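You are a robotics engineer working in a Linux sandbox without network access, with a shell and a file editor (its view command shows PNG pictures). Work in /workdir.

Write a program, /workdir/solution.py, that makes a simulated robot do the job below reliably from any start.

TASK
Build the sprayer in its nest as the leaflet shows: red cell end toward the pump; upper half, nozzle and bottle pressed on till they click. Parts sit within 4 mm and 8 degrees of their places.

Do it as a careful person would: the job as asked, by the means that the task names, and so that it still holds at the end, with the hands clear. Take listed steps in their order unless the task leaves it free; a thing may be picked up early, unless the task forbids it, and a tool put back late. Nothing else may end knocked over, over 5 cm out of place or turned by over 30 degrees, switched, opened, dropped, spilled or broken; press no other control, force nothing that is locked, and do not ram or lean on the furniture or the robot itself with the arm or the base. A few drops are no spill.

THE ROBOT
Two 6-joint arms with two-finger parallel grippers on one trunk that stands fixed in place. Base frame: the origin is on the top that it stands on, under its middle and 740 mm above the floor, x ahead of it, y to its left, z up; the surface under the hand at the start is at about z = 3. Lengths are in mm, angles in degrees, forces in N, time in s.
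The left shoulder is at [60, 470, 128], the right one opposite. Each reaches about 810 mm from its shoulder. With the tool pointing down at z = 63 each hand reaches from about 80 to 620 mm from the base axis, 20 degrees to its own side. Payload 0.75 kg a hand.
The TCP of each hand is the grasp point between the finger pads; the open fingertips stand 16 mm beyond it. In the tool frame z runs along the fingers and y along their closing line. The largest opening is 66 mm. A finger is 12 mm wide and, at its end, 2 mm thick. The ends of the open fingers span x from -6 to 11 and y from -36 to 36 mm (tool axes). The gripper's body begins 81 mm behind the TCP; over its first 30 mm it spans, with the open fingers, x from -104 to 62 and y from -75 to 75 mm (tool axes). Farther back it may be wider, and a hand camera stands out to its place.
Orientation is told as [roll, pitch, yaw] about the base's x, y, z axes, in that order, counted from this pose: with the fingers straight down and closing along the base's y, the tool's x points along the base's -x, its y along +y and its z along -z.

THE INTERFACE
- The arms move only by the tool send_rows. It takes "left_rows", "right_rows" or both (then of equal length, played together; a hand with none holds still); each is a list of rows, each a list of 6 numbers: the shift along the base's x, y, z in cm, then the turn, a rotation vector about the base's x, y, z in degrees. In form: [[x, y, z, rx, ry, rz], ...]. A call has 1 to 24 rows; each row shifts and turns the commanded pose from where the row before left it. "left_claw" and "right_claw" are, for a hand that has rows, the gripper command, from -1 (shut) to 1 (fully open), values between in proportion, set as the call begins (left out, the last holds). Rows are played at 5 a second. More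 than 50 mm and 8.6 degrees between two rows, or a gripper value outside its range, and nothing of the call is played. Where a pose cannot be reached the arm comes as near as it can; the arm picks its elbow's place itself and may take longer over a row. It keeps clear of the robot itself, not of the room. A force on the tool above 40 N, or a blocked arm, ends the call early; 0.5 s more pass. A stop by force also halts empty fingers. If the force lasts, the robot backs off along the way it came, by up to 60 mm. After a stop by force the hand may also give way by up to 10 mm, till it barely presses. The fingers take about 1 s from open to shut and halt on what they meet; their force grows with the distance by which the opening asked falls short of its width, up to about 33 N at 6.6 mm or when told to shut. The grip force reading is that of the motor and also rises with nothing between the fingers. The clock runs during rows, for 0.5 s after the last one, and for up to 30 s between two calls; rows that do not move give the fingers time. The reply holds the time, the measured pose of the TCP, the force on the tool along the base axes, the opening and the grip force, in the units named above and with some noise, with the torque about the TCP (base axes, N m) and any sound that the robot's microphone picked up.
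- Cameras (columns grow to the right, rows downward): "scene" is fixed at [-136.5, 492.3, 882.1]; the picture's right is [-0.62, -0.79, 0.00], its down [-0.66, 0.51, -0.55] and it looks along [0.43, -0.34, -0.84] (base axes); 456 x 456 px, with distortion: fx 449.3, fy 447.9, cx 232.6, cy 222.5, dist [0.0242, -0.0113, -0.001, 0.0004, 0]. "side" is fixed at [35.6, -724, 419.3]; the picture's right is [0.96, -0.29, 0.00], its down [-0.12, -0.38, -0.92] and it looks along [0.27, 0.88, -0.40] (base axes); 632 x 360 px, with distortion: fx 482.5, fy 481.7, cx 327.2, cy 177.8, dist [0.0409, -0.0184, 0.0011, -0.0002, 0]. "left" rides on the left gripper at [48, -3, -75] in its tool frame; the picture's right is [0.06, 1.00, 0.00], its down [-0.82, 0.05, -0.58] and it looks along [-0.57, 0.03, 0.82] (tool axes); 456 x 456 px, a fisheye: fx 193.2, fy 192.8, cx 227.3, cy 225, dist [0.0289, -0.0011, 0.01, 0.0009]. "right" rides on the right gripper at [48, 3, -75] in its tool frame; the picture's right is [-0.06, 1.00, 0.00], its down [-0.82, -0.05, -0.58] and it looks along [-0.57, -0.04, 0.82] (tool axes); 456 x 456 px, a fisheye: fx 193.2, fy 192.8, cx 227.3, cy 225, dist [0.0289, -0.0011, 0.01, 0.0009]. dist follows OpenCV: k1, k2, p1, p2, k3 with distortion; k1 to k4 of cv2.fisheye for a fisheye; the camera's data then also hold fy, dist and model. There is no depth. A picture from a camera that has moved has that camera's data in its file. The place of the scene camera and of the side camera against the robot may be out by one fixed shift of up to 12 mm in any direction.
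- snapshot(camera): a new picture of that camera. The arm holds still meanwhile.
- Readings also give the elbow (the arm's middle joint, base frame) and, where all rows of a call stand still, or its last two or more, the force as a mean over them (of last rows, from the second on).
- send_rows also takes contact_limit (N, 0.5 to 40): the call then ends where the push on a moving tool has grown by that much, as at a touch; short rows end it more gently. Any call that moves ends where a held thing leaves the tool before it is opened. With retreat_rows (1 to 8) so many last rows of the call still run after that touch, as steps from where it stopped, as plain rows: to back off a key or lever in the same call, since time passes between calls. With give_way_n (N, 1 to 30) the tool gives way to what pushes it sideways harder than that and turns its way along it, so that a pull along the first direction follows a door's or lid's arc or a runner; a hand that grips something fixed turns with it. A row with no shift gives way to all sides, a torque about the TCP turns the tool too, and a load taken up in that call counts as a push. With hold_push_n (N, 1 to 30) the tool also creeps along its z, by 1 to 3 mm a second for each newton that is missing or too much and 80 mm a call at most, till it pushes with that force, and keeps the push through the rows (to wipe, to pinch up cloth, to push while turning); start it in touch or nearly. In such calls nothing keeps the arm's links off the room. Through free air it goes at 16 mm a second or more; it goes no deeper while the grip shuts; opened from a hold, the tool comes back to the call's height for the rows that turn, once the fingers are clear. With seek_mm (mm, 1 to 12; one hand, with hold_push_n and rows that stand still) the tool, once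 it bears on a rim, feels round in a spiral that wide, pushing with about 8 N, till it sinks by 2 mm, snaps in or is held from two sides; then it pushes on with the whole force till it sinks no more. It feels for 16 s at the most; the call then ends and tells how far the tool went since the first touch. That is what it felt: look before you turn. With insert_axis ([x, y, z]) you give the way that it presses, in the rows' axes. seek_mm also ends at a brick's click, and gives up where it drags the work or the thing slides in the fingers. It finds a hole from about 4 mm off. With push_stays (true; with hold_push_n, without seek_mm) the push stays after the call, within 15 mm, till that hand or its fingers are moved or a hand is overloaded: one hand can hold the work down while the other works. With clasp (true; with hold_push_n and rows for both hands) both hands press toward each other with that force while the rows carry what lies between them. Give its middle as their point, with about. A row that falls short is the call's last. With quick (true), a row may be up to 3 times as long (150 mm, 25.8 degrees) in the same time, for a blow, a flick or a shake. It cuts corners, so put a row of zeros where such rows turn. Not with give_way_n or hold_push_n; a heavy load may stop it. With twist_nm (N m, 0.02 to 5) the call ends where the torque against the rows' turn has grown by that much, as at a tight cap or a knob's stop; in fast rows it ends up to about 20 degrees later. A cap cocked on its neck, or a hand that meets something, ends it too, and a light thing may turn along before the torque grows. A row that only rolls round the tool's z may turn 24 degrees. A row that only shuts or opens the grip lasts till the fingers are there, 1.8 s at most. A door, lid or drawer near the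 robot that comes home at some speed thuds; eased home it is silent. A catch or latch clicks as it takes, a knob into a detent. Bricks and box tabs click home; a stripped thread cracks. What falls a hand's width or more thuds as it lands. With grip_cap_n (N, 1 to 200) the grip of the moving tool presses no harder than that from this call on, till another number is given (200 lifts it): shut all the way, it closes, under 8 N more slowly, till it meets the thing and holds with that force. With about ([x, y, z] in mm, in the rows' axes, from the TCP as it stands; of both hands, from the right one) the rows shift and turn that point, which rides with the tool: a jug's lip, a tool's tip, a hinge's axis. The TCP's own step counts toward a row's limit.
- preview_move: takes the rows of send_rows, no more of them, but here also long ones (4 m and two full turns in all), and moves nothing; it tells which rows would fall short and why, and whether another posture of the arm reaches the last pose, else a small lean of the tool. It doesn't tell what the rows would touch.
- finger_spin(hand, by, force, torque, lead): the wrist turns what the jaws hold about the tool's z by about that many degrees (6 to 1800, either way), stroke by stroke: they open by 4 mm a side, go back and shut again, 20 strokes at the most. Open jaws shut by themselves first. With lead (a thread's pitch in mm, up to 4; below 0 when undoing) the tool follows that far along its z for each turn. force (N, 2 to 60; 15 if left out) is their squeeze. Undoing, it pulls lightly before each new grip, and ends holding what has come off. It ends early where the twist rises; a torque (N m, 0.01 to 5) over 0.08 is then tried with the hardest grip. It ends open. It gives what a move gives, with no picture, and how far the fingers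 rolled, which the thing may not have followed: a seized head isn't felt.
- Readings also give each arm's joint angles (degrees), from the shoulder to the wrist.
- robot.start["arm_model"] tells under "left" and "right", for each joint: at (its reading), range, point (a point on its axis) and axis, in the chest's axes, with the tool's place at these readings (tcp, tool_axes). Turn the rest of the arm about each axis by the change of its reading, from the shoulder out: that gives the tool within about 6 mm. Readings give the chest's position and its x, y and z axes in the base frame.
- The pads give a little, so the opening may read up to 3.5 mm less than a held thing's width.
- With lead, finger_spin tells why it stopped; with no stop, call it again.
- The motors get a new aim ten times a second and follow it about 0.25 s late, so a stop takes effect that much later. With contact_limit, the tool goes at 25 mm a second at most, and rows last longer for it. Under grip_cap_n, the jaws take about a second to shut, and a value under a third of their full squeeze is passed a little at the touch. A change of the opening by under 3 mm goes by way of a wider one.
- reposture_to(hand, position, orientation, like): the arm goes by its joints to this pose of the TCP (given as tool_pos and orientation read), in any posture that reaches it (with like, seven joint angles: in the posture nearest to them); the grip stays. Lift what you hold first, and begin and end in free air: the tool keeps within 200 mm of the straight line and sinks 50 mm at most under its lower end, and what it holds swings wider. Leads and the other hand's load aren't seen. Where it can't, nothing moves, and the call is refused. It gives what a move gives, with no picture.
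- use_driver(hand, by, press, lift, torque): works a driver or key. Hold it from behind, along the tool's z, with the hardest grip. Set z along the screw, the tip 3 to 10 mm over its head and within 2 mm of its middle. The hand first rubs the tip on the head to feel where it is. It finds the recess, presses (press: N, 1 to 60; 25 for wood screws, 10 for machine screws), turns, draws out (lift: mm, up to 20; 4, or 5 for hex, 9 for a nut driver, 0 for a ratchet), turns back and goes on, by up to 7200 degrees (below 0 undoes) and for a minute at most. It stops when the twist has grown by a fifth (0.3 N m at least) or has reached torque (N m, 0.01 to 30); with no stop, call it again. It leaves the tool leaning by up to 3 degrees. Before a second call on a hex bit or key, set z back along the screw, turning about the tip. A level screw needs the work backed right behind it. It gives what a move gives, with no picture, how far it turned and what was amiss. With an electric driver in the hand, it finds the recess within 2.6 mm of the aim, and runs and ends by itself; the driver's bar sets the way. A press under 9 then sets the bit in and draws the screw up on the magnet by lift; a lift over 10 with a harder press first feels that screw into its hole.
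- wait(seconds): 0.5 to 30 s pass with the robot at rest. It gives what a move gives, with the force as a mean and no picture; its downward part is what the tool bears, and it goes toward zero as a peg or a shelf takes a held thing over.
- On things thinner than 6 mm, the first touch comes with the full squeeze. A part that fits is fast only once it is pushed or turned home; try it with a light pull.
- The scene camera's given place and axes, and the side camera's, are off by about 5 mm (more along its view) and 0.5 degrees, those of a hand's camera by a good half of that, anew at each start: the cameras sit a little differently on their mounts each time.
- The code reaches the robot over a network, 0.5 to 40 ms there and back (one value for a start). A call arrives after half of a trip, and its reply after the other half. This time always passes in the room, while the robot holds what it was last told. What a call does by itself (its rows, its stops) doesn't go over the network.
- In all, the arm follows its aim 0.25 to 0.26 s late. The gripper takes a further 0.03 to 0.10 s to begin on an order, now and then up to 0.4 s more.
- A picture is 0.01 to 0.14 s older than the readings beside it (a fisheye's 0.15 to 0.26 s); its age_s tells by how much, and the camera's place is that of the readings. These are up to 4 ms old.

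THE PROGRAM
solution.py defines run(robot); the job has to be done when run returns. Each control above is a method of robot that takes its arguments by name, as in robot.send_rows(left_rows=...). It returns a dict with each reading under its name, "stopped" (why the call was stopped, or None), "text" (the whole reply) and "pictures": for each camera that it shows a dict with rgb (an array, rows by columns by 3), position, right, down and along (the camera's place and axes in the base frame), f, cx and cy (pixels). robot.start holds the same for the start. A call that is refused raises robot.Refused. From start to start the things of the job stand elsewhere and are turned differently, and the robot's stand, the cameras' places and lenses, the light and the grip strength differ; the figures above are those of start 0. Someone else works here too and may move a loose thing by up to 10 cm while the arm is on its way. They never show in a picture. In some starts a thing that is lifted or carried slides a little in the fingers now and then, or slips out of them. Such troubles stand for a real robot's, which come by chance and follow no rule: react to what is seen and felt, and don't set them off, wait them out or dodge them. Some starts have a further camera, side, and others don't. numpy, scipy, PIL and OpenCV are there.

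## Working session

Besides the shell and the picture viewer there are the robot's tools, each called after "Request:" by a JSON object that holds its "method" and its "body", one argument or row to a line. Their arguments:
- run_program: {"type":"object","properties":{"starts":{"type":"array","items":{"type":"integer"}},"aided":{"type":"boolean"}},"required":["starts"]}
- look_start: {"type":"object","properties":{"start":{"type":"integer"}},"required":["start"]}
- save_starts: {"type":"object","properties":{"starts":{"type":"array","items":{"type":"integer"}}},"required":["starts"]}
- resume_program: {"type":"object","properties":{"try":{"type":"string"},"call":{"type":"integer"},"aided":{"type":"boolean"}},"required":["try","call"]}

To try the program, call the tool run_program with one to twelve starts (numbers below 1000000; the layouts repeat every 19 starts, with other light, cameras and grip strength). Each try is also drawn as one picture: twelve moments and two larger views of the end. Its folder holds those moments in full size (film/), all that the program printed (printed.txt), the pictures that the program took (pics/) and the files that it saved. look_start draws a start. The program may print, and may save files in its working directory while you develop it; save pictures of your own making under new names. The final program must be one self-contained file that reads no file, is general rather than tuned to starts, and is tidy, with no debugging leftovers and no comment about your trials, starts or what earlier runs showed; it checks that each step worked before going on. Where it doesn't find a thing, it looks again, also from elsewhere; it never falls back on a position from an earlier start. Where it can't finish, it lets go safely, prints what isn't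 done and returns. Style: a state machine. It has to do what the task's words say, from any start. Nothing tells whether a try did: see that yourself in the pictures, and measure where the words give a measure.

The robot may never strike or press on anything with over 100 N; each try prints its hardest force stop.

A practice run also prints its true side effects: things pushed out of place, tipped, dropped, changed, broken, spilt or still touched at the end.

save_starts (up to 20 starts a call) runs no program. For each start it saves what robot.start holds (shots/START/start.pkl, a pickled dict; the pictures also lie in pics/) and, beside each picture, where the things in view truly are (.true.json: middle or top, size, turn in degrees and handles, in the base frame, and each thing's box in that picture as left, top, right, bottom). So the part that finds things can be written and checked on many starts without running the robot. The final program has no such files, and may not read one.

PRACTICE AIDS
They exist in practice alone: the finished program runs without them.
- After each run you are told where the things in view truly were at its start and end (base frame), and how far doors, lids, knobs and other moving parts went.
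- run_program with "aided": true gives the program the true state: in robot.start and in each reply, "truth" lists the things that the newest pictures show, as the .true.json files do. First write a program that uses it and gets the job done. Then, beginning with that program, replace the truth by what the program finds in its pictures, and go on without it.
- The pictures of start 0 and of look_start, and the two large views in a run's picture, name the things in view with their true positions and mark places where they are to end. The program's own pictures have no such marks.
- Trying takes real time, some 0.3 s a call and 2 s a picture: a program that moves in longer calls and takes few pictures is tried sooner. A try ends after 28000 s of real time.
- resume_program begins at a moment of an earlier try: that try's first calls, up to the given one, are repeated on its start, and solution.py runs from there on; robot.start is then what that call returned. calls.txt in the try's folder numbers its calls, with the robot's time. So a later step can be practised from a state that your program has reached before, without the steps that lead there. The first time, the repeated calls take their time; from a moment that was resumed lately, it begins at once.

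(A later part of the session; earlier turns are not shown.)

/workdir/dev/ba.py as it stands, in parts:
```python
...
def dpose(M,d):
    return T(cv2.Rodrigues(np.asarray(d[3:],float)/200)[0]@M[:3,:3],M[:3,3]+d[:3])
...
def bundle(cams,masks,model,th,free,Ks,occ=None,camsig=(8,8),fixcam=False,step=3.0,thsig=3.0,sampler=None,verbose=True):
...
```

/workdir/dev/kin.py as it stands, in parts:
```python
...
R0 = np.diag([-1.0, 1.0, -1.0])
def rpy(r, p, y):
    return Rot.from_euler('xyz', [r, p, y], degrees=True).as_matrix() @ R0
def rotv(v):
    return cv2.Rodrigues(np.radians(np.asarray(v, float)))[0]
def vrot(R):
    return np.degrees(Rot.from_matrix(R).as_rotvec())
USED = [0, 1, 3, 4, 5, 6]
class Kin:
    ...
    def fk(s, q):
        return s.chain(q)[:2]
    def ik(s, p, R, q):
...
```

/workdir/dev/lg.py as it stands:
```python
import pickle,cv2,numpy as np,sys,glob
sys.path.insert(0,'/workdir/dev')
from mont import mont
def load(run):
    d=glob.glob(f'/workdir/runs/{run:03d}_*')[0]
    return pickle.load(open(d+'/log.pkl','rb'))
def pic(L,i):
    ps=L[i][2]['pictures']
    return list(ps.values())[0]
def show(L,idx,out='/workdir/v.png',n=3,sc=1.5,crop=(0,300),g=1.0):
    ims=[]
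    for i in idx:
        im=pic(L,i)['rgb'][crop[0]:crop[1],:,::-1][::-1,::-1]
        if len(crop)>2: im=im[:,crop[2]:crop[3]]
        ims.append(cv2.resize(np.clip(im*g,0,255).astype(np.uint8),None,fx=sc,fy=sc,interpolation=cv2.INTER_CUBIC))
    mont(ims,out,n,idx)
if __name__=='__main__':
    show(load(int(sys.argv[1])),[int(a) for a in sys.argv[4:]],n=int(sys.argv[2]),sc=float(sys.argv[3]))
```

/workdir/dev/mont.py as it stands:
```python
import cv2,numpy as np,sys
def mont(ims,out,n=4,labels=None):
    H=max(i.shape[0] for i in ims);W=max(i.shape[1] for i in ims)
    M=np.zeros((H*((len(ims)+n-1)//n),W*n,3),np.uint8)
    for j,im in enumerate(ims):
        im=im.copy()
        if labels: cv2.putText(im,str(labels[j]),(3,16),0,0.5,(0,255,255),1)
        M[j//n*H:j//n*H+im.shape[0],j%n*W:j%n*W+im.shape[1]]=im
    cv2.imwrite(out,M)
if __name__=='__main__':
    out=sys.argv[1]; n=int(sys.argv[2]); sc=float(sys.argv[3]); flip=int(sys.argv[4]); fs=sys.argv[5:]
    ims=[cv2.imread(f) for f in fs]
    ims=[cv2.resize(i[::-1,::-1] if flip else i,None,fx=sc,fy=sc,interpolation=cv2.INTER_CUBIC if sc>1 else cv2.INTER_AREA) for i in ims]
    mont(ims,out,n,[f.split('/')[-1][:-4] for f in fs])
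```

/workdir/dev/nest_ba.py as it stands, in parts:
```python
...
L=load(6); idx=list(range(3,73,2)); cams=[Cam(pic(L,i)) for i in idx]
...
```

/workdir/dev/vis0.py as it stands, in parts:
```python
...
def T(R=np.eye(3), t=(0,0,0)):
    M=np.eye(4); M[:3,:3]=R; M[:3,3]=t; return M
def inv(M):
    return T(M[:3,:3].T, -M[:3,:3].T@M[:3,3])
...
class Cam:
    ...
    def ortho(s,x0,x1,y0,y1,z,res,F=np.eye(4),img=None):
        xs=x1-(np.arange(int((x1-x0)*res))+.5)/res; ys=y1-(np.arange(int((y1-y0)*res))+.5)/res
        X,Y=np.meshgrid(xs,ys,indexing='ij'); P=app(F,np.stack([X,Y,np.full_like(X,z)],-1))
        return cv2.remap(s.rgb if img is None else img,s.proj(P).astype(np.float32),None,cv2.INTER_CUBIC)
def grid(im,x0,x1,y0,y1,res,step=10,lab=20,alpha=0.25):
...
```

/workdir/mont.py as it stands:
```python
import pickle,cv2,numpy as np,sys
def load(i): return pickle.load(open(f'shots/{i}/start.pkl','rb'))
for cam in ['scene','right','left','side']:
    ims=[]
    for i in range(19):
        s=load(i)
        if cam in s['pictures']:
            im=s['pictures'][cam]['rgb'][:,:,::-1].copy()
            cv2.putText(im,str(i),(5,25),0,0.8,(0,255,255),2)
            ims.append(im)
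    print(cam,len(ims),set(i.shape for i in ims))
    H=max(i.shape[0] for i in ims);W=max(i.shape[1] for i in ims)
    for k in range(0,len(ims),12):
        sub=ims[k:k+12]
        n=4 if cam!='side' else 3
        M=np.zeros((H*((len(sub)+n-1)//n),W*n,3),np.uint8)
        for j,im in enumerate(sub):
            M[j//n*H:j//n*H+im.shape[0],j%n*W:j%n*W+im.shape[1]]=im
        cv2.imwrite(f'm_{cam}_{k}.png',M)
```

```bash
cd /workdir/dev; cat > armana.py <<'E'
from ba import *
import nest_ba as nb
th,_=pickle.load(open('nest6.pkl','rb'))
mask=cv2.erode(nb.mask,np.ones((9,9),np.uint8))
res={}
for s in (5,6,13):
    d=f'../runs/007_start{s}/'; L=pickle.load(open(d+'log.pkl','rb')); off,o=pickle.load(open(d+'arm.pkl','rb'))
    K={h:Kin(L[0][2],h) for h in ('left','right')}
    def model(t):
        sol,chs=nb.model(th); return [V+off*[1,1,0] for V in sol],chs
    rows=[]; last={}
    for tag,h,clk,qc,qj,qm,F,Tq,i in o:
        if i is None: continue
        best=None
        for sx,sy in ([(0,0)] if h in last else [(a,b) for a in (-14,0,14) for b in (-14,0,14)]):
            c=Cam(pic(L,i))
            tool=T(*K[h].fk(qm)[::-1]); X=inv(tool)@c.read
            if h in last: c.M=T(*K[h].fk(qm+last[h])[::-1])@X
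            c.M=dpose(c.M,[0,0,0,sx,sy,0])
            bundle([c],[mask],model,{},[],[14,12,10,8,6,4,3,3,2,2],nb.occ,camsig=(10,20),verbose=False,step=4)
            sc=(np.abs(c.rec[1])<0.6).sum()
            if best is None or sc>best[0]: best=(sc,c)
        sc,c=best; tt=c.M@inv(X); qt=K[h].ik(tt[:3,3],tt[:3,:3],qm); last[h]=qt-qm
        rows.append((tag,h,qc,qm,qt,tt[:3,3]-tool[:3,3],vrot(tt[:3,:3]@tool[:3,:3].T),sc,c.nfit,c.M,c.read,X))
    res[s]=rows
pickle.dump(res,open('armana.pkl','wb'))
for s,rows in res.items():
    print('start',s)
    for k,(tag,h,qc,qm,qt,dp,dr,sc,n,*_) in enumerate(rows):
        if tag in('wide','home') and s!=13 or (s==5 and k%2==0): print(tag,h[0],qm.round(0),'cmd',(qm-qc).round(1),'true',(qt-qm).round(2),dp.round(1),sc,n)
E
python3 armana.py
```

```text
start 5
home r [60. 37. 57. -9. 82. 60.] cmd [-0.1 -1.2  2.5  0.1 -0.8 -0.2] true [-1.07 -0.31  0.16  3.83 -0.16 -3.95] [-2.9  1.1  0.6] 299 307
b0 r [60. 37. 56. -9. 82. 61.] cmd [-0.2 -0.7  1.5 -0.1 -0.5 -0. ] true [-1.04 -0.4   0.36  3.8  -0.28 -3.89] [-3.1  0.9  0.4] 298 304
b0 r [60. 37. 56. -9. 82. 61.] cmd [ 0.1 -0.6  1.3 -0.1 -0.5 -0.2] true [-1.08 -0.32  0.21  3.84 -0.22 -3.92] [-2.8  1.   0.4] 300 307
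b1 r [60. 39. 56. -9. 82. 61.] cmd [ 0.1  0.8  1.8  0.  -1.2 -0.1] true [-1.07 -0.39  0.34  3.8  -0.35 -3.91] [-2.7  1.   0.4] 284 287
b1 r [60. 37. 55. -9. 82. 60.] cmd [ 0.  -0.5  1.  -0.  -0.5 -0.2] true [-1.06 -0.32  0.16  3.81 -0.16 -3.93] [-2.8  1.1  0.7] 296 304
b2 r [60. 38. 55. -9. 82. 60.] cmd [-0.  -0.2  0.8 -0.2 -0.4 -0.2] true [-1.04 -0.36  0.27  3.78 -0.27 -3.88] [-2.9  1.1  0.5] 299 303
b2 r [60. 38. 55. -9. 82. 60.] cmd [-0.  -0.2  0.6 -0.1 -0.4 -0.2] true [-1.02 -0.4   0.3   3.77 -0.28 -3.87] [-3.   1.1  0.7] 297 305
b3 r [60. 38. 55. -9. 82. 61.] cmd [ 0.  -0.2  0.9  0.2 -0.6 -0.1] true [-1.05 -0.26  0.07  3.98 -0.28 -3.95] [-3.   2.1  0.6] 297 303
b3 r [60. 38. 55. -9. 82. 61.] cmd [ 0.  -0.2  0.9 -0.3 -0.5 -0.1] true [-1.05 -0.38  0.31  3.79 -0.28 -3.9 ] [-2.9  1.   0.3] 294 302
b4 r [60. 38. 55. -9. 83. 61.] cmd [ 0.  -0.1  0.6 -0.2 -0.3  0.1] true [-1.05 -0.42  0.35  3.8  -0.28 -3.89] [-3.   0.9  0.5] 294 302
b4 r [60. 38. 55. -9. 82. 61.] cmd [ 0.  -0.2  1.  -0.1 -0.8  0.1] true [-1.07 -0.35  0.24  3.85 -0.23 -3.96] [-2.9  1.   0.5] 294 301
b5 r [60. 38. 55. -9. 82. 61.] cmd [ 0.  -0.1  1.1 -0.1 -0.6  0.2] true [-1.02 -0.33  0.21  3.77 -0.23 -3.86] [-3.   1.3  0.6] 294 300
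b5 r [60. 38. 56. -9. 82. 60.] cmd [ 0.  -0.1  1.2 -0.1 -0.6 -0.2] true [-1.04 -0.34  0.21  3.77 -0.22 -3.9 ] [-2.8  1.2  0.6] 294 299
wide r [48. 15. 76.  0. 89. 48.] cmd [ 0.   0.7 -0.2  0.   0.1 -0.1] true [-1.17 -0.48  0.25  4.02 -0.43 -3.97] [-3.7  3.6  2.8] 454 519
wide r [ 47.  15.  76.   1.  90. -12.] cmd [-0.3  0.6 -0.5  0.9  0.6 -0.2] true [-1.75 -0.94  0.93  4.44 -0.2  -4.78] [-4.1 -0.9  3.1] 429 452
wide r [ 55.   8.  86.   1.  88. -65.] cmd [-0.6  2.  -2.2  1.   2.3 -0.3] true [-1.92 -0.86  0.78  4.14  0.07 -4.86] [-3.4 -2.4  2.7] 368 398
wide r [ 44.   0.  99.   9.  58. -20.] cmd [-0.5  1.1 -1.   1.4  1.6 -1.6] true [-2.08 -0.94  1.13  5.14 -0.24 -5.6 ] [-1.8 -2.7  3. ] 423 441
wide r [ 48.  14.  77.  -1.  90. 108.] cmd [ 0.2 -0.3  0.  -0.8  0.4  0.5] true [-0.99  0.33 -0.89  3.52  0.21 -3.89] [-1.6  5.4  2.4] 262 357
wide r [48. 17. 91.  0. 71. 48.] cmd [ 0.1 -0.9  0.1  0.  -0.   0.4] true [-1.48 -0.57  0.33  4.31 -0.2  -4.55] [-2.5  1.7  3.2] 304 322
wide r [37. 11. 97.  0. 72. 37.] cmd [-0.   0.6 -0.3  0.3  0.  -0.1] true [-1.5  -0.44  0.38  4.33 -0.46 -4.65] [-2.2  3.2  1.7] 196 214
wide r [ 45.   0. 111.   0.  69.  45.] cmd [-0.2  0.1 -0.2  0.3  0.5 -0.3] true [-1.38 -0.72  0.53  4.13 -0.49 -4.45] [-4.2  3.4  2.2] 303 316
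wide r [55. 33. 69.  0. 79. 55.] cmd [-0.2 -1.   1.6  0.1 -0.7 -0.2] true [-1.23 -0.27 -0.04  4.08  0.01 -4.21] [-2.1  2.2  3.1] 289 346
wide r [62. 44. 50. -9. 82. 63.] cmd [-0.1 -0.9  1.7  0.2 -0.9 -0.4] true [-1.16 -0.73  1.01  3.96 -0.81 -4.05] [-2.4  0.1  0.3] 256 265
wide r [ 57.  31.  77.   8.  50. -17.] cmd [-0.2  1.4 -0.3  1.   1.1 -0.7] true [-1.47 -0.92  1.35  4.55 -0.6  -4.93] [ 1.  -3.6  3.3] 241 242
wide r [ 62.  33.  76.   9.  38. -14.] cmd [-0.6 -0.6  1.2  2.1  0.9 -2.3] true [-1.44 -1.03  1.66  4.79 -0.83 -5.17] [ 3.3 -5.5  2.9] 245 245
wide r [61. 36. 58. -9. 81. 62.] cmd [ 0.3 -0.7  1.4 -0.1 -0.9 -0.3] true [-1.05 -0.3   0.13  3.78 -0.17 -3.96] [-2.9  1.1  0.5] 345 354
wide l [48. 14. 77.  0. 89. 47.] cmd [-0.3 -0.7  0.8  0.3 -0.2 -0.4] true [-0.49  0.23 -0.01  0.93 -0.74 -3.09] [ 2.3 -1.8 -1.6] 438 460
wide l [53. 20. 68.  1. 93. -6.] cmd [-0.5 -0.1 -0.3  1.1  0.7 -0.3] true [ 0.02  0.01  0.33  0.8  -0.97 -2.42] [-1.  -3.6 -1.7] 472 504
wide l [ 60.  20.  78.   1.  84. -60.] cmd [-0.7  1.4 -1.6  1.2  2.4 -0.3] true [ 0.2  -0.26  0.58  0.87 -0.96 -2.47] [-3.6 -3.  -1. ] 394 411
wide l [54. 16. 88.  4. 52. -8.] cmd [-0.5  1.  -0.4  1.4  0.8 -1.2] true [-0.03  0.32 -0.6   0.72 -0.2  -2.46] [ 0.6 -3.8  1.4] 370 429
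wide l [52. 17. 91.  0. 72. 51.] cmd [ 0.1 -0.9  0.2  0.2  0.1 -0.1] true [-0.49  0.51 -0.6   0.98 -0.29 -3.12] [ 2.8 -2.7 -0.8] 343 361
wide l [54. 24. 83.  1. 74. -6.] cmd [-0.8 -0.7  0.7  1.2  0.3 -0.6] true [-0.12  0.36 -0.41  1.04 -0.47 -2.66] [ 0.1 -4.3 -0.7] 350 423
wide l [ 50.  20.  84.  -1.  77. 110.] cmd [ 0.5  0.8 -0.1 -1.1  0.6  0.5] true [-0.93 -0.19  0.46  1.29 -0.77 -3.66] [ 2.5  1.4 -0.9] 254 255
start 6
home r [62. 22. 81. -9. 73. 65.] cmd [-0.  -0.8  0.9 -0.2 -0.4  0.1] true [ 0.19 -0.33 -0.41 -0.05  1.96 -0.53] [-3.2 -3.8  4.5] 303 309
wide r [49.  1. 94. -0. 84. 49.] cmd [ 0.4  0.9 -0.2 -0.1 -0.5  0.4] true [-0.07 -0.48 -0.56  0.07  2.09 -0.61] [-3.6 -4.4  6.1] 452 480
wide r [ 48.   1.  95.   1.  85. -12.] cmd [-0.2  0.7 -0.1  0.9  0.3 -0.2] true [-1.46 -0.74 -0.18  0.46  2.08 -2.18] [  0.5 -10.5   5.8] 420 432
wide r [ 57.  -6. 102.   1.  85. -62.] cmd [-0.8  1.8 -1.5  1.   1.5 -0.2] true [-2.61 -0.21 -0.86  0.53  2.35 -3.2 ] [  7.8 -11.1   5.9] 429 443
wide r [ 44. -13. 114.   9.  57. -20.] cmd [-0.5  0.8 -0.5  1.5  0.8 -1.5] true [-1.55 -1.27  1.03  1.01  1.39 -2.55] [ -2.5 -11.   -0.1] 354 412
wide r [ 49.   0.  95.  -1.  85. 109.] cmd [ 0.5 -0.1 -0.  -1.   0.5  0.5] true [ 0.43  1.2  -2.6  -0.17  2.86 -0.29] [-0.4  2.7  6. ] 250 330
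wide r [ 49.   4. 109.  -0.  66.  49.] cmd [ 0.2 -0.9  0.4 -0.1 -0.5  0.7] true [-0.14 -0.76 -0.27  0.17  2.12 -0.87] [-3.5 -4.5  6. ] 273 281
wide r [ 35.  -2. 113.   0.  68.  35.] cmd [ 0.2  0.1  0.3  0.  -0.5  0.2] true [ 1.91  1.57 -2.99 -1.76  4.46  1.88] [-2.7  4.4  5.7] 149 175
wide r [ 45. -13. 125.   0.  68.  45.] cmd [-0.  -0.  -0.1 -0.   0.1 -0. ] true [-0.07 -0.69 -0.4   0.06  2.1  -0.73] [-3.5 -3.7  5.2] 241 254
wide r [57. 19. 91. -0. 70. 57.] cmd [ 0.1 -0.8  1.2 -0.3 -0.8  0.2] true [ 0.08 -0.3  -0.82  0.04  2.46 -0.56] [-2.8 -3.   6.4] 317 329
wide r [ 65.  28.  78. -10.  71.  68.] cmd [ 0.1 -0.7  1.4 -0.2 -0.7  0. ] true [ 0.11 -0.52 -0.16  0.1   1.71 -0.7 ] [-2.9 -3.9  5. ] 259 277
wide r [ 60.  19.  97.   8.  42. -15.] cmd [-0.1  1.3 -0.3  1.1  0.8 -0.9] true [-1.27 -1.1   1.1   1.41  1.3  -2.82] [  1.7 -11.1   1.7] 235 235
wide r [ 65.  21.  96.   8.  29. -11.] cmd [-0.4 -0.2  0.5  2.3  0.5 -2.5] true [-1.14 -1.14  1.57  2.35  0.77 -3.52] [  1.7 -10.9  -0.6] 240 240
wide r [ 64.  21.  82. -10.  72.  66.] cmd [ 0.5 -0.4  1.  -0.2 -0.6  0.1] true [ 0.19 -0.35 -0.36 -0.06  1.92 -0.54] [-3.1 -3.9  4.4] 306 312
wide l [57. 16. 74.  0. 90. 57.] cmd [-0.  -0.4  0.4 -0.  -0.  -0. ] true [ 1.01  1.31 -0.97 -2.97  0.11 -0.89] [ 4.7 -2.6 -4.8] 426 443
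wide l [62. 24. 62.  1. 95.  2.] cmd [-0.4  0.1 -0.3  0.8  0.6 -0.2] true [ 1.37  1.01 -0.41 -3.15 -0.39 -0.45] [ 1.5 -3.7 -6.1] 470 495
wide l [ 68.  24.  71.   1.  86. -52.] cmd [-0.5  0.5 -1.5  1.1  1.8 -0.5] true [ 1.25  0.36  0.75 -2.95 -1.16 -0.58] [ 0.4 -1.2 -6.8] 404 420
wide l [63. 19. 84. -1. 53.  3.] cmd [-0.3  1.2 -0.1  1.3  0.2 -1.6] true [ 1.    0.98 -0.47 -3.18 -0.42 -0.48] [ 1.2 -3.6 -5.1] 337 406
wide l [61. 20. 86. -0. 73. 61.] cmd [ 0.2 -0.5 -0.1 -0.3  0.   0. ] true [ 0.7   1.31 -1.02 -2.83  0.08 -0.97] [ 5.5 -2.  -4.9] 313 341
wide l [62. 27. 78.  1. 75.  2.] cmd [-0.7 -0.5  0.8  0.9 -0.1 -0.6] true [ 0.95  1.1  -0.68 -2.77 -0.25 -0.68] [ 2.8 -2.4 -5.7] 342 408
wide l [ 59.  23.  81.  -1.  78. 119.] cmd [ 0.6  1.1 -0.4 -1.   0.8  0.4] true [ 0.26  0.79 -0.22 -2.33 -0.34 -1.56] [ 6.1  1.2 -5. ] 255 256
start 13
```

```bash
cd /workdir/dev; python3 -c "
from vis0 import *
for s in (5,6,13):
    off,o=pickle.load(open(f'../runs/007_start{s}/arm.pkl','rb'))
    h0=[x for x in o if x[0]=='home'][0][3]
    for j in (0,1,2,4):
        L=[x for x in o if x[0]==f'f{j}']
        print(s,j,' '.join('%d'%round(100*(x[5][j]-h0[j])) for x in L))
    L=[x for x in o if x[0]=='b1' or x[0]=='b2']
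    print([ (x[5]-x[3])[1:3].round(2).tolist() for x in L])
L=pickle.load(open('../runs/007_start5/log.pkl','rb'))
n=len(L)
print([(r.get('left_opening'),r.get('right_opening'),r.get('left_finger_force')) for _,_,r in L[-13:]])
ims=[]
for s in (5,13):
    L=pickle.load(open(f'../runs/007_start{s}/log.pkl','rb'));n=len(L)
    ims+=[cv2.resize(pic(L,i)['rgb'][100:400,:,::-1],None,fx=1.3,fy=1.3) for i in (n-10,n-7,n-1)]
mont(ims,'../v.png',3)
"
```

```text
5 0 21 22 28 42 48 57 77 79 92 99 97 97 98 92 65 61 58 51 44 35 25 21 6 -5 -14 -24 -47 -57 -73 -77 -79 -78 -90 -97 -119
5 1 -50 -50 -48 -39 -20 -10 -16 3 9 27 48 50 53 51 53 55 54 57 51 48 47 46 47 46 32 32 30 33 25 16 14 -25 -26 -34 -33
5 2 135 137 142 146 154 176 217 227 231 239 256 254 221 190 188 184 178 143 128 131 128 138 127 73 57 35 40 40 33 31 8 -16 -8 -31 -31
5 4 -79 -83 -58 -62 12 6 24 24 21 46 68 69 63 36 39 46 32 -11 -13 -25 -26 -69 -68 -76 -74 -72 -82 -91 -90 -182 -180 -182 -184 -239 -246
[[-0.98, 1.61], [0.76, 1.78], [1.28, 1.11], [-0.47, 1.04], [-0.44, 0.79], [-0.25, 0.76], [-0.11, 0.58], [-0.18, 0.6]]
6 0 23 26 26 25 27 28 65 74 74 86 87 87 85 80 72 52 47 42 41 31 19 12 6 -22 -38 -42 -63 -61 -61 -61 -71 -84 -113 -119 -121
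6 1 -93 -49 -32 -32 -31 -24 -9 4 24 25 27 28 29 27 34 37 37 32 32 32 26 26 25 24 19 23 17 15 8 10 10 -57 -59 -59 -61
6 2 60 76 83 88 86 101 149 151 155 156 152 148 140 136 140 140 136 131 84 76 80 76 80 33 22 27 27 25 9 16 13 8 -15 -19 -24
6 4 -97 -32 -34 -35 -28 11 13 44 45 45 45 44 41 29 31 34 24 -36 -33 -29 -39 -28 -91 -107 -144 -145 -145 -142 -163 -168 -184 -181 -178 -266 -266
[[-0.59, 0.57], [0.99, 0.77], [0.97, 0.63], [-0.7, 0.7], [-0.67, 0.44], [-0.68, 1.09], [-0.52, 0.99], [-0.47, 0.32]]
13 0 9 30 31 54 63 78 79 76 84 84 85 85 85 83 71 60 51 44 33 18 8 3 -7 -17 -27 -33 -42 -44 -54 -65 -72 -85 -112 -112 -125
13 1 -95 -81 -78 -58 -51 -26 -27 -9 -8 20 18 18 25 26 26 26 19 19 18 18 20 15 14 11 4 -31 -33 -33 -38 -40 -72 -78 -78 -87 -88
13 2 38 55 73 78 80 119 115 116 141 146 142 142 137 133 130 137 125 118 120 113 85 55 52 52 58 41 28 8 4 3 -15 -22 -26 -29 -42
13 4 -35 -37 4 1 20 29 35 32 53 63 95 95 96 96 50 50 51 21 21 22 -9 -8 -61 -61 -112 -113 -115 -115 -165 -165 -167 -212 -227 -229 -228
[[-1.03, 0.43], [0.72, 0.42], [0.54, 0.46], [-0.75, 0.36], [-0.81, 0.45], [-0.74, 0.97], [-0.76, 1.2], [-0.74, 0.51]]
[(None, None, None), (49.9, 49.8, 0.1), (None, None, None), (None, None, None), (32.9, 32.7, 0.0), (None, None, None), (None, None, None), (17.3, 16.9, 0.0), (None, None, None), (None, None, None), (0.0, 0.0, 15.5), (None, None, None), (None, None, None)]
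```

View /workdir/v.png

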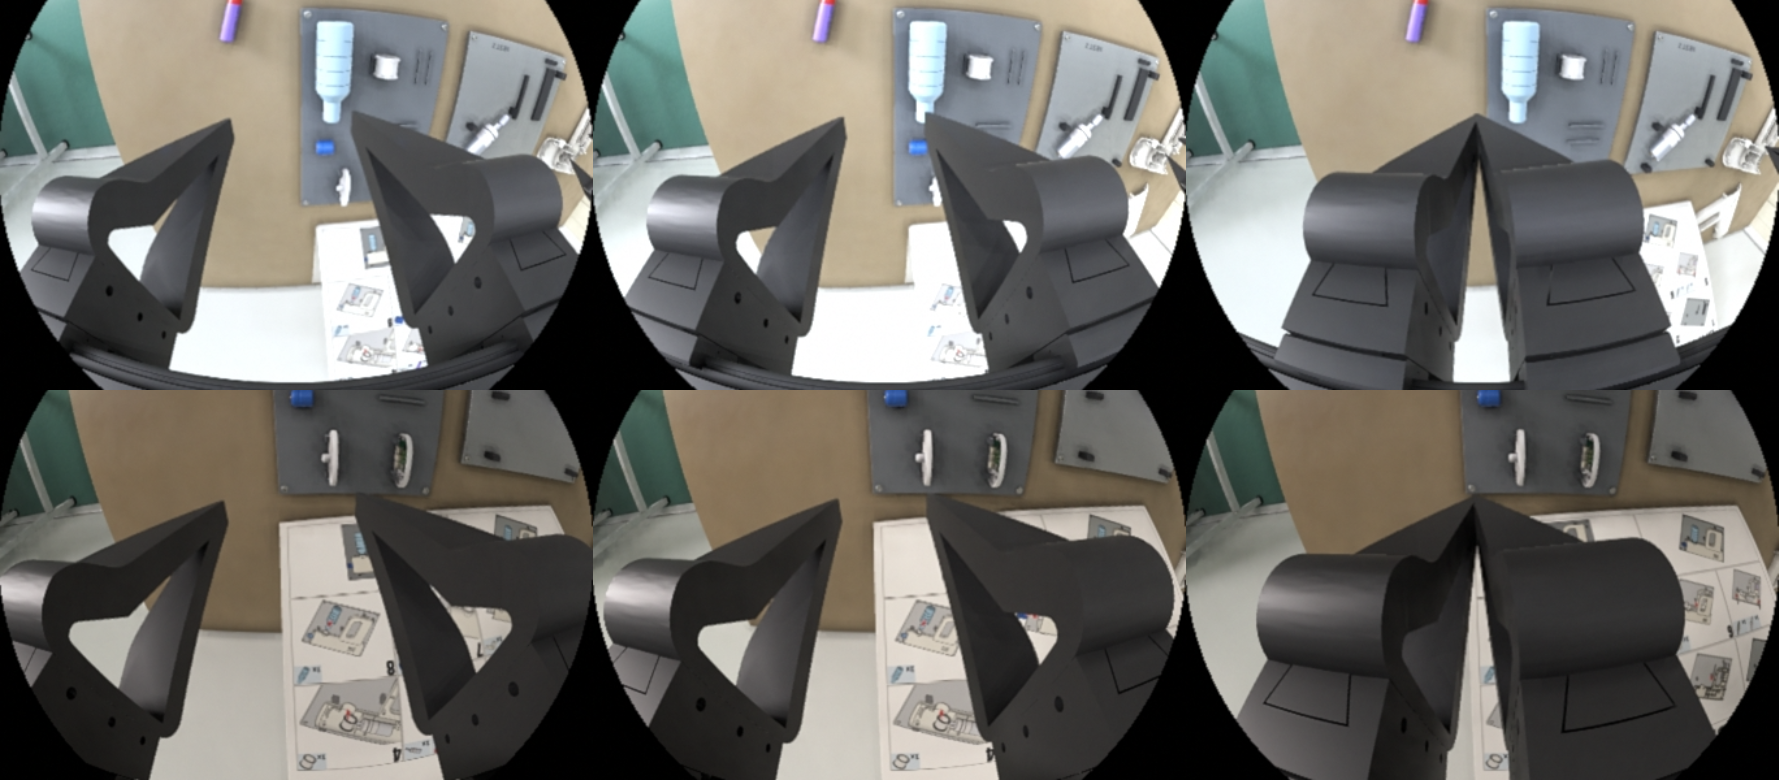

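```bash
cd /workdir; cat > exp1.py <<'E'
def run(robot):
    out = []
    K = {h: Kin(robot.start, h) for h in ('left', 'right')}
    qc = {h: K[h].q0.copy() for h in K}
    def go(qs, n=1, still=0, tag=''):
        kw = {}
        for h in K:
            rows = []
            for i in range(n):
                p0, R0_ = K[h].fk(qc[h] + (qs[h] - qc[h]) * i / n); p1, R1 = K[h].fk(qc[h] + (qs[h] - qc[h]) * (i + 1) / n)
                rows.append(list((p1 - p0) / 10) + list(vrot(R1 @ R0_.T)))
            kw[h + '_rows'] = rows + [[0.0] * 6] * still
        r = robot.send_rows(**kw)
        for h in K:
            qc[h] = qs[h].copy()
            qj = np.array(r[h + '_joint angles'])[USED]
            qm = K[h].ik(np.array(r[h + '_tool_pos']), rpy(*r[h + '_orientation']), qj)
            out.append((tag, h, r['clock'], qc[h].copy(), qj, qm, r[h + '_wrist_force'], r[h + '_wrist_torque'], r[h + '_tool_pos'], r[h + '_elbow']))
        return r
    home = {'left': K['left'].ik(np.array([280., 120, 90]), R0, qc['left']), 'right': K['right'].ik(np.array([300., -130, 90]), R0, qc['right'])}
    go(home, 12, tag='home')
    rng = np.random.default_rng(1)
    for n in (1, 3):
        for i in range(150):
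            go({h: home[h] + rng.uniform(-1, 1, 6) * [0.8, 1.3, 1.3, 1, 1.2, 1] for h in K}, n, 0, tag=f'r{n}')
            if i % 10 == 0: go(dict(qc), 1, 2, tag='rest')
    pickle.dump(out, open('arm.pkl', 'wb'))
E
cat dev/kin.py exp1.py > solution.py; cat > dev/plot.py <<'E'
import numpy as np, cv2
from mont import mont
def scatter(series,xr,yr,title='',W=440,H=300,lines=False):
    im=np.full((H,W,3),255,np.uint8)
    f=lambda x,y:(int((x-xr[0])/(xr[1]-xr[0])*W),int(H-(y-yr[0])/(yr[1]-yr[0])*H))
    for r,ax in ((xr,0),(yr,1)):
        st=10**np.floor(np.log10((r[1]-r[0])/2)); st=st/2 if (r[1]-r[0])/st<5 else st
        for v in np.arange(np.ceil(r[0]/st)*st,r[1],st):
            a,b=(f(v,yr[0]),f(v,yr[1])) if ax==0 else (f(xr[0],v),f(xr[1],v))
            cv2.line(im,a,b,(225,225,225),1); cv2.putText(im,'%g'%round(v,4),(a[0]+1,min(a[1],H-2)),0,0.35,(0,0,0),1)
    for k,(x,y) in enumerate(series):
        col=[(200,0,0),(0,0,220),(0,150,0),(0,150,200),(150,0,150),(0,0,0)][k%6]; P=[f(a,b) for a,b in zip(x,y)]
        for p in P: cv2.circle(im,p,1,col,-1)
        if lines: cv2.polylines(im,[np.array(P)],False,col,1)
    cv2.putText(im,title,(40,14),0,0.45,(0,0,0),1); cv2.rectangle(im,(0,0),(W-1,H-1),(0,0,0),1)
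    return im
E
```

```text
(no output)
```

Request:
{"method": "run_program", "body": {
  "starts": [10]
}}

```text
start 10: the program ran to its end; ended at 316 s after 331 calls; force stops 0; side effects: none; picture: runs/008_start10/film.png
truly, at the start (base frame, mm): lower housing half middle [163.0, 250.0, 8.0], turned -59.0 degrees; sprayer pump middle [345.0, -429.0, 12.0], turned 30.0 degrees; purple battery cell middle [337.0, -168.0, 12.0], turned -40.0 degrees; flanged bottle collar middle [230.0, -261.0, 20.0], turned -90.0 degrees; black-keyed switch panel middle [395.0, -224.0, 23.0], turned 0.0 degrees; muzzle plate middle [395.0, -301.0, 23.0], turned 0.0 degrees; upper housing half middle [482.0, 336.0, 10.0], turned 66.0 degrees; spray nozzle middle [334.0, -327.0, 15.0], turned 0.0 degrees; sprayer bottle middle [239.0, -322.0, 24.0], turned -90.0 degrees; sprayer leaflet middle [559.0, -212.0, 133.0], turned -84.0 degrees
truly, at the end (base frame, mm): lower housing half middle [163.0, 250.0, 8.0], turned -59.0 degrees; sprayer pump middle [345.0, -429.0, 12.0], turned 30.0 degrees; purple battery cell middle [337.0, -168.0, 12.0], turned -40.0 degrees; flanged bottle collar middle [230.0, -261.0, 20.0], turned -90.0 degrees; black-keyed switch panel middle [395.0, -224.0, 23.0], turned 0.0 degrees; muzzle plate middle [395.0, -301.0, 23.0], turned 0.0 degrees; upper housing half middle [482.0, 336.0, 10.0], turned 66.0 degrees; spray nozzle middle [334.0, -327.0, 15.0], turned 0.0 degrees; sprayer bottle middle [239.0, -322.0, 24.0], turned -90.0 degrees; sprayer leaflet middle [559.0, -212.0, 133.0], turned -84.0 degrees
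```

```bash
cd /workdir/dev; python3 -c "
from vis0 import *
from plot import *
o=pickle.load(open(glob.glob('../runs/008*/arm.pkl')[0],'rb'))
ims=[]
for h in ('right','left'):
    L=[x for x in o if x[1]==h]; qc=np.array([x[3] for x in L]); qm=np.array([x[5] for x in L]); tag=np.array([x[0] for x in L])[1:]
    for j in range(6):
        x=qc[1:,j]-qm[:-1,j]; y=qm[1:,j]-qc[1:,j]
        ims.append(scatter([(x[tag==t],y[tag==t]) for t in ('r1','r3','rest')],(-2.5,2.5),(-1.5,1.5),f'{h} {j}: x=cmd-prev meas, y=meas-cmd'))
mont(ims,'../v.png',4)
"
```

```text
(no output)
```

View /workdir/v.png

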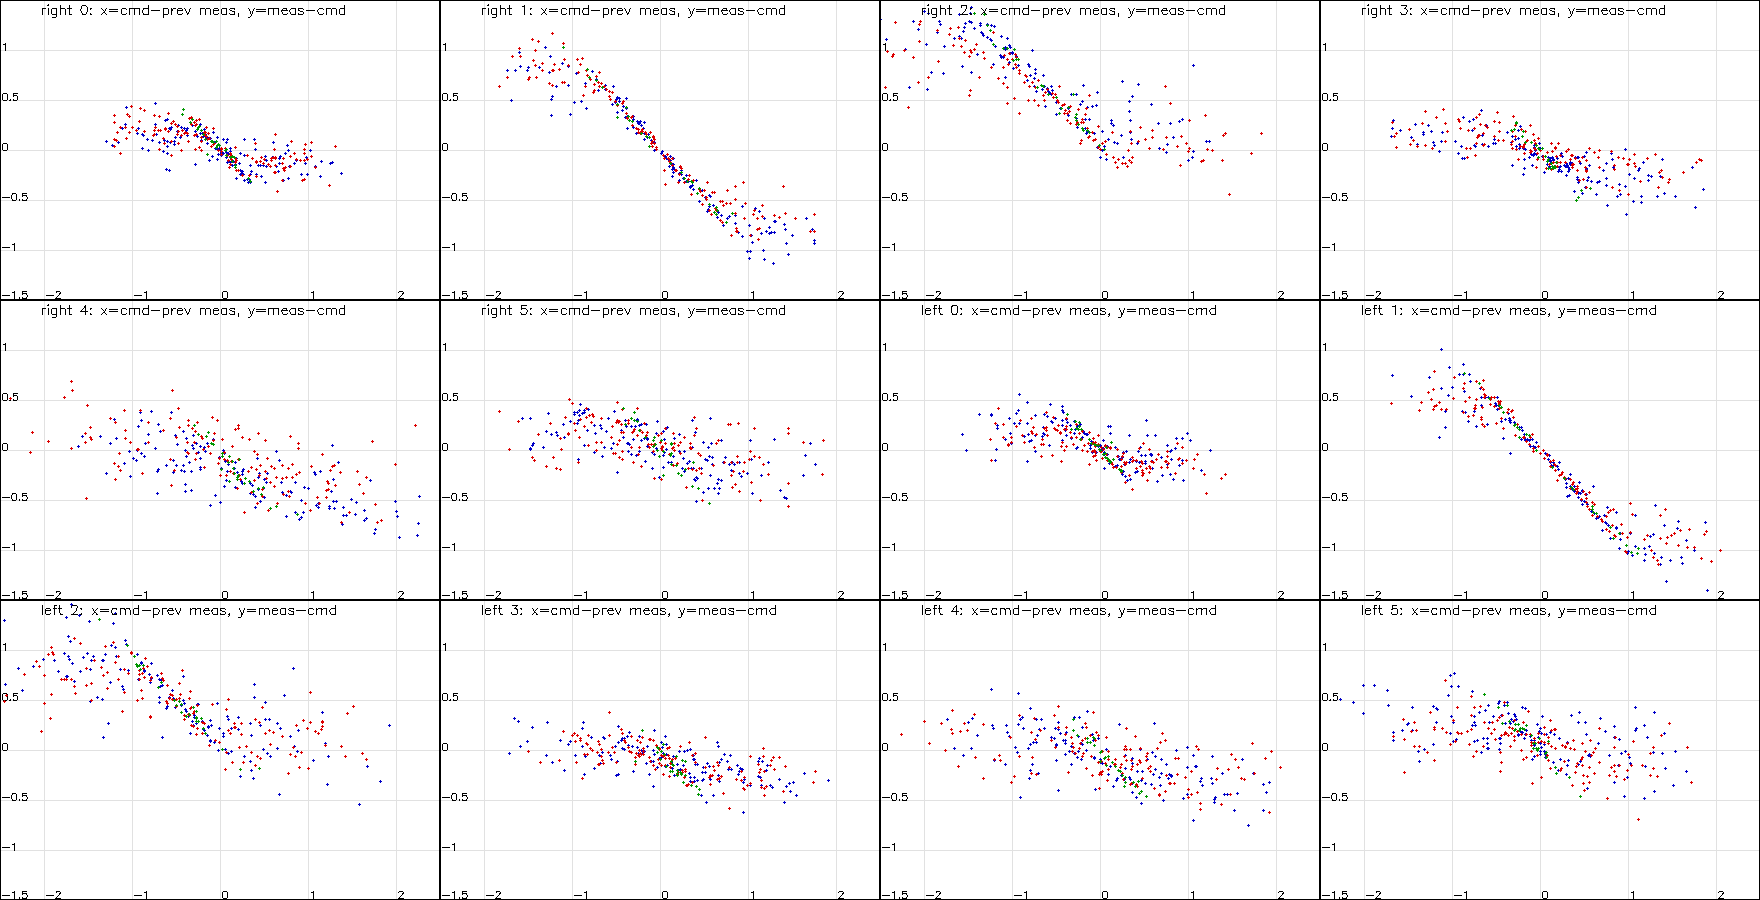

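```bash
cd /workdir/dev; python3 -c "
from vis0 import *
from plot import *
o=pickle.load(open(glob.glob('../runs/008*/arm.pkl')[0],'rb'))
ims=[]
for h in ('right',):
    L=[x for x in o if x[1]==h]; qc=np.array([x[3] for x in L]); qm=np.array([x[5] for x in L]); tag=np.array([x[0] for x in L])[1:]
    for j in (0,1,2,4):
        d=qm[1:,j]-qm[:-1,j]; x=qc[1:,j]-qc[0,j]; y=qm[1:,j]-qc[0,j]
        ims.append(scatter([(x[m],y[m]) for m in (d>0.2,d<-0.2)],(-1.5,1.5),(-1.5,1.8),f'{h} {j}: meas vs cmd',H=440))
    for j in (0,1,2,4):
        d=qm[1:,j]-qm[:-1,j]; y=qm[1:,j]-qc[1:,j]
        ims.append(scatter([(np.arange(len(y))[m],y[m]) for m in (d>0.2,d<-0.2)],(0,340),(-1.5,1.5),f'{h} {j}: err vs time',H=440))
    for j in (0,1,2,4):
        d=qm[1:,j]-qm[:-1,j]; y=qm[1:,j]-qc[1:,j]; m=np.abs(d)>0.2
        X=np.c_[np.ones(len(d)),np.sign(d),qc[1:]-qc[:-1],np.sign(qc[1:]-qc[:-1]),tag=='r1'][m]
        b=np.linalg.lstsq(X,y[m],rcond=None)[0]; b0=np.linalg.lstsq(X[:,:2],y[m],rcond=None)[0]; print(j,b0,(y[m]-X[:,:2]@b0).std().round(3),(y[m]-X@b).std().round(3),b)
    print('rest',np.std((qm[1:]-qm[:-1])[tag=='rest'],0))
mont(ims,'../v.png',4)
"
```

```text
0 [ 0.02 -0.13] 0.121 0.115 [ 0.04 -0.03 -0.03  0.01  0.01  0.04 -0.01  0.02 -0.08 -0.01  0.01 -0.02  0.02 -0.03 -0.03]
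1 [ 0.02 -0.71] 0.203 0.135 [ 0.1  -0.13 -0.05 -0.06  0.02 -0.09 -0.02  0.05  0.06 -0.52 -0.05  0.05  0.02 -0.01 -0.16]
2 [ 0.59 -0.38] 0.264 0.211 [ 0.49 -0.14  0.02  0.01 -0.1  -0.   -0.02  0.   -0.03  0.05 -0.14  0.01  0.05 -0.03  0.21]
4 [-0.17 -0.17] 0.265 0.213 [-0.08  0.04  0.05 -0.03 -0.03 -0.01 -0.13 -0.07  0.02 -0.    0.02 -0.01 -0.1   0.05 -0.19]
rest [0.05 0.06 0.07 0.06 0.08 0.09]
```

View /workdir/v.png

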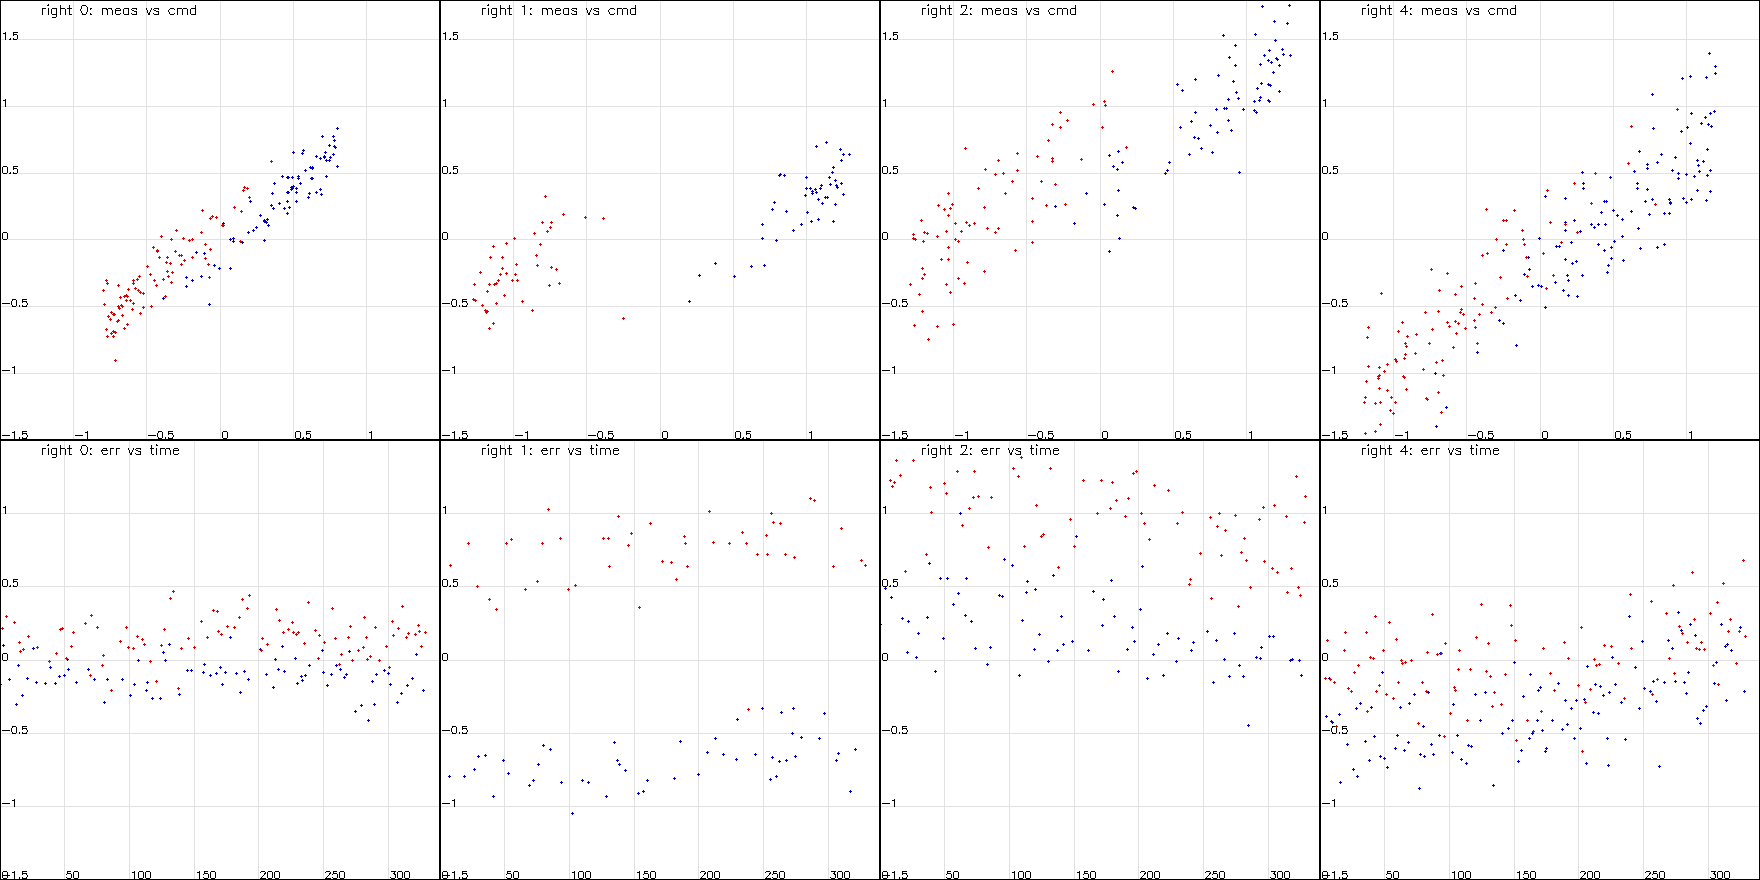

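```bash
cd /workdir/dev; python3 -c "
from vis0 import *
o=pickle.load(open(glob.glob('../runs/008*/arm.pkl')[0],'rb'))
L=[x for x in o if x[1]=='right']; P=np.array([x[8] for x in L]); tag=np.array([x[0] for x in L])[1:]
print('rest dP',(P[1:]-P[:-1])[tag=='rest'].std(0), (P[1:]-P[:-1])[tag=='rest'][:8].tolist())
print('qj-qm',np.std([x[4]-x[5] for x in L],0))
for s in (5,13):
    off,o=pickle.load(open(f'../runs/007_start{s}/arm.pkl','rb'))
    LL=pickle.load(open(f'../runs/007_start{s}/log.pkl','rb')); K=Kin(LL[0][2],'right')
    for t in ('f1',):
        L=[x for x in o if x[0]==t]
        for j in (0,2,3,4): print(s,t,j,' '.join('%d'%round(100*(x[5][j]-L[0][5][j])) for x in L))
        d=[]
        for x in L:
            q=L[0][5].copy(); q[1]=x[5][1]; p0=K.fk(q)[0]; p=K.fk(x[5])[0]; u=K.fk(q+[0,1,0,0,0,0])[0]-p0; d.append((p-p0-u*(p-p0)[2]/u[2])[:2])
        print(np.array(d).round(1).T)
"; python3 -c "
import pickle,numpy as np
np.set_printoptions(precision=2,suppress=True,linewidth=200)
o=pickle.load(open('/workdir/runs/005_start1/arm.pkl','rb'))
L=[x for x in o if x[0]=='j1' and x[1]=='right']
for j in (0,2,3,4): print(j,' '.join('%d'%round(100*(x[5][j]-L[0][5][j])) for x in L))
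"
```

```text
rest dP [0.31 0.34 0.35] [[-0.5, -0.30000000000001137, -0.20000000000000284], [0.9000000000000341, 0.5, 0.3999999999999915], [0.10000000000002274, -0.19999999999998863, 0.09999999999999432], [0.10000000000002274, 0.20000000000001705, 0.09999999999999432], [0.10000000000002274, 0.5, 0.6000000000000085], [0.0, -0.10000000000002274, 0.10000000000000853], [-0.39999999999997726, -0.5, -0.10000000000000853], [-0.6000000000000227, -0.09999999999999432, -0.09999999999999432]]
qj-qm [0.04 0.04 0.05 0.04 0.05 0.05]
5 f1 0 0 0 0 -1 0 2 1 3 1 4 4 4 3 5 8 2 2 3 7 7 7 9 6 6 7 7 8 7 8 7 7 10 10 8 10
5 f1 2 0 2 1 -13 14 -2 12 1 -9 19 -7 -11 -19 -15 -18 -18 -19 -25 -7 -2 -4 -4 -43 -44 15 12 11 1 9 16 -2 -13 -16 -7 -19
5 f1 3 0 0 -1 3 -3 -9 -4 0 9 1 -4 -4 0 -9 -9 15 15 15 16 16 16 11 16 16 11 11 11 12 12 12 12 7 7 12 7
5 f1 4 0 -2 -1 17 2 18 1 7 16 2 38 40 58 51 53 47 48 52 18 17 19 30 59 61 3 7 9 15 15 18 37 18 21 11 31
[[ 0.   0.   0.  -0.1 -0.2 -0.2 -0.2 -0.3 -0.4 -0.7 -0.7 -0.7 -0.9 -0.7 -0.9 -1.1 -1.1 -1.1 -1.2 -1.3 -1.3 -1.5 -1.2 -1.2 -1.2 -1.2 -1.3 -1.2 -1.4 -1.5 -1.5 -1.1 -1.1 -1.1 -1.2]
 [ 0.   0.   0.  -0.1 -0.5 -0.5 -0.4 -0.1 -0.  -0.4 -0.8 -0.7 -1.  -1.  -0.8 -0.5 -0.5 -0.4  0.3  0.2  0.2 -0.1  0.1  0.1 -0.  -0.  -0.   0.1 -0.1 -0.4 -0.5  0.5  0.5  0.5  0.3]]
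13 f1 0 0 0 -4 0 1 2 2 3 3 13 14 14 13 9 11 11 10 10 11 11 13 14 17 14 14 10 10 10 9 12 11 10 8 6 8
13 f1 2 0 3 3 5 -3 -9 -6 -2 1 -4 0 0 -7 -13 -11 -11 -3 -3 -4 -5 -10 -7 -5 -8 -1 -8 -7 -8 -4 -9 -6 -3 -14 -5 -11
13 f1 3 0 -5 5 -1 -3 1 1 -5 -5 -3 -3 -3 -8 1 -5 -5 -3 -3 -3 -3 -7 -7 -17 4 7 5 5 5 5 0 6 9 9 12 9
13 f1 4 0 1 -1 -3 9 12 8 6 3 13 10 10 31 46 23 23 12 12 14 16 38 40 38 42 33 0 1 3 3 31 -1 -7 4 -7 11
[[ 0.   0.1  0.1  0.   0.  -0.2 -0.2 -0.1 -0.1 -0.9 -1.  -1.  -0.9 -0.9 -0.7 -0.7 -0.7 -0.7 -0.8 -0.8 -0.9 -1.  -0.9 -1.4 -1.5 -0.8 -0.8 -0.8 -0.8 -1.  -0.9 -0.9 -0.7 -0.7 -0.8]
 [ 0.  -0.2 -0.2 -0.2 -0.2  0.1  0.1 -0.1 -0.1  0.1 -0.  -0.  -0.4 -0.7 -0.  -0.  -0.  -0.  -0.  -0.  -0.5 -0.7 -0.8 -0.7 -0.7  0.7  0.6  0.6  0.4 -0.3  0.6  0.7  0.8  0.7  0.4]]
0 0 -6 -6 -6 -13 -17 -13 -3 -3 -4 -4 -2 -5 -6 -20 -23 -20 -36 -37 -36 -36 -30 -34 -38
2 0 -6 -9 -4 -5 -1 2 -1 1 -1 -3 1 -2 1 -3 -2 -2 -4 -2 -4 -9 2 2 2
3 0 4 -1 3 0 6 0 0 0 11 13 3 10 -3 -2 13 -7 22 22 18 20 16 19 24
4 0 4 3 3 -7 -6 -1 3 9 20 18 7 8 8 13 3 3 4 3 1 5 -2 -1 -1
```

```bash
cd /workdir/dev; python3 -c "
from ba import *
L=load(6)
F=T(rotv([0,0,26]),[142,186,0])
b=(-100,100,-110,110)
ims=[grid(Cam(pic(L,i)).ortho(*b,19,4,F),*b,4,10,20,0.2) for i in (166,164)]
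mont(ims,'../v.png',2)
"
```

```text
(no output)
```

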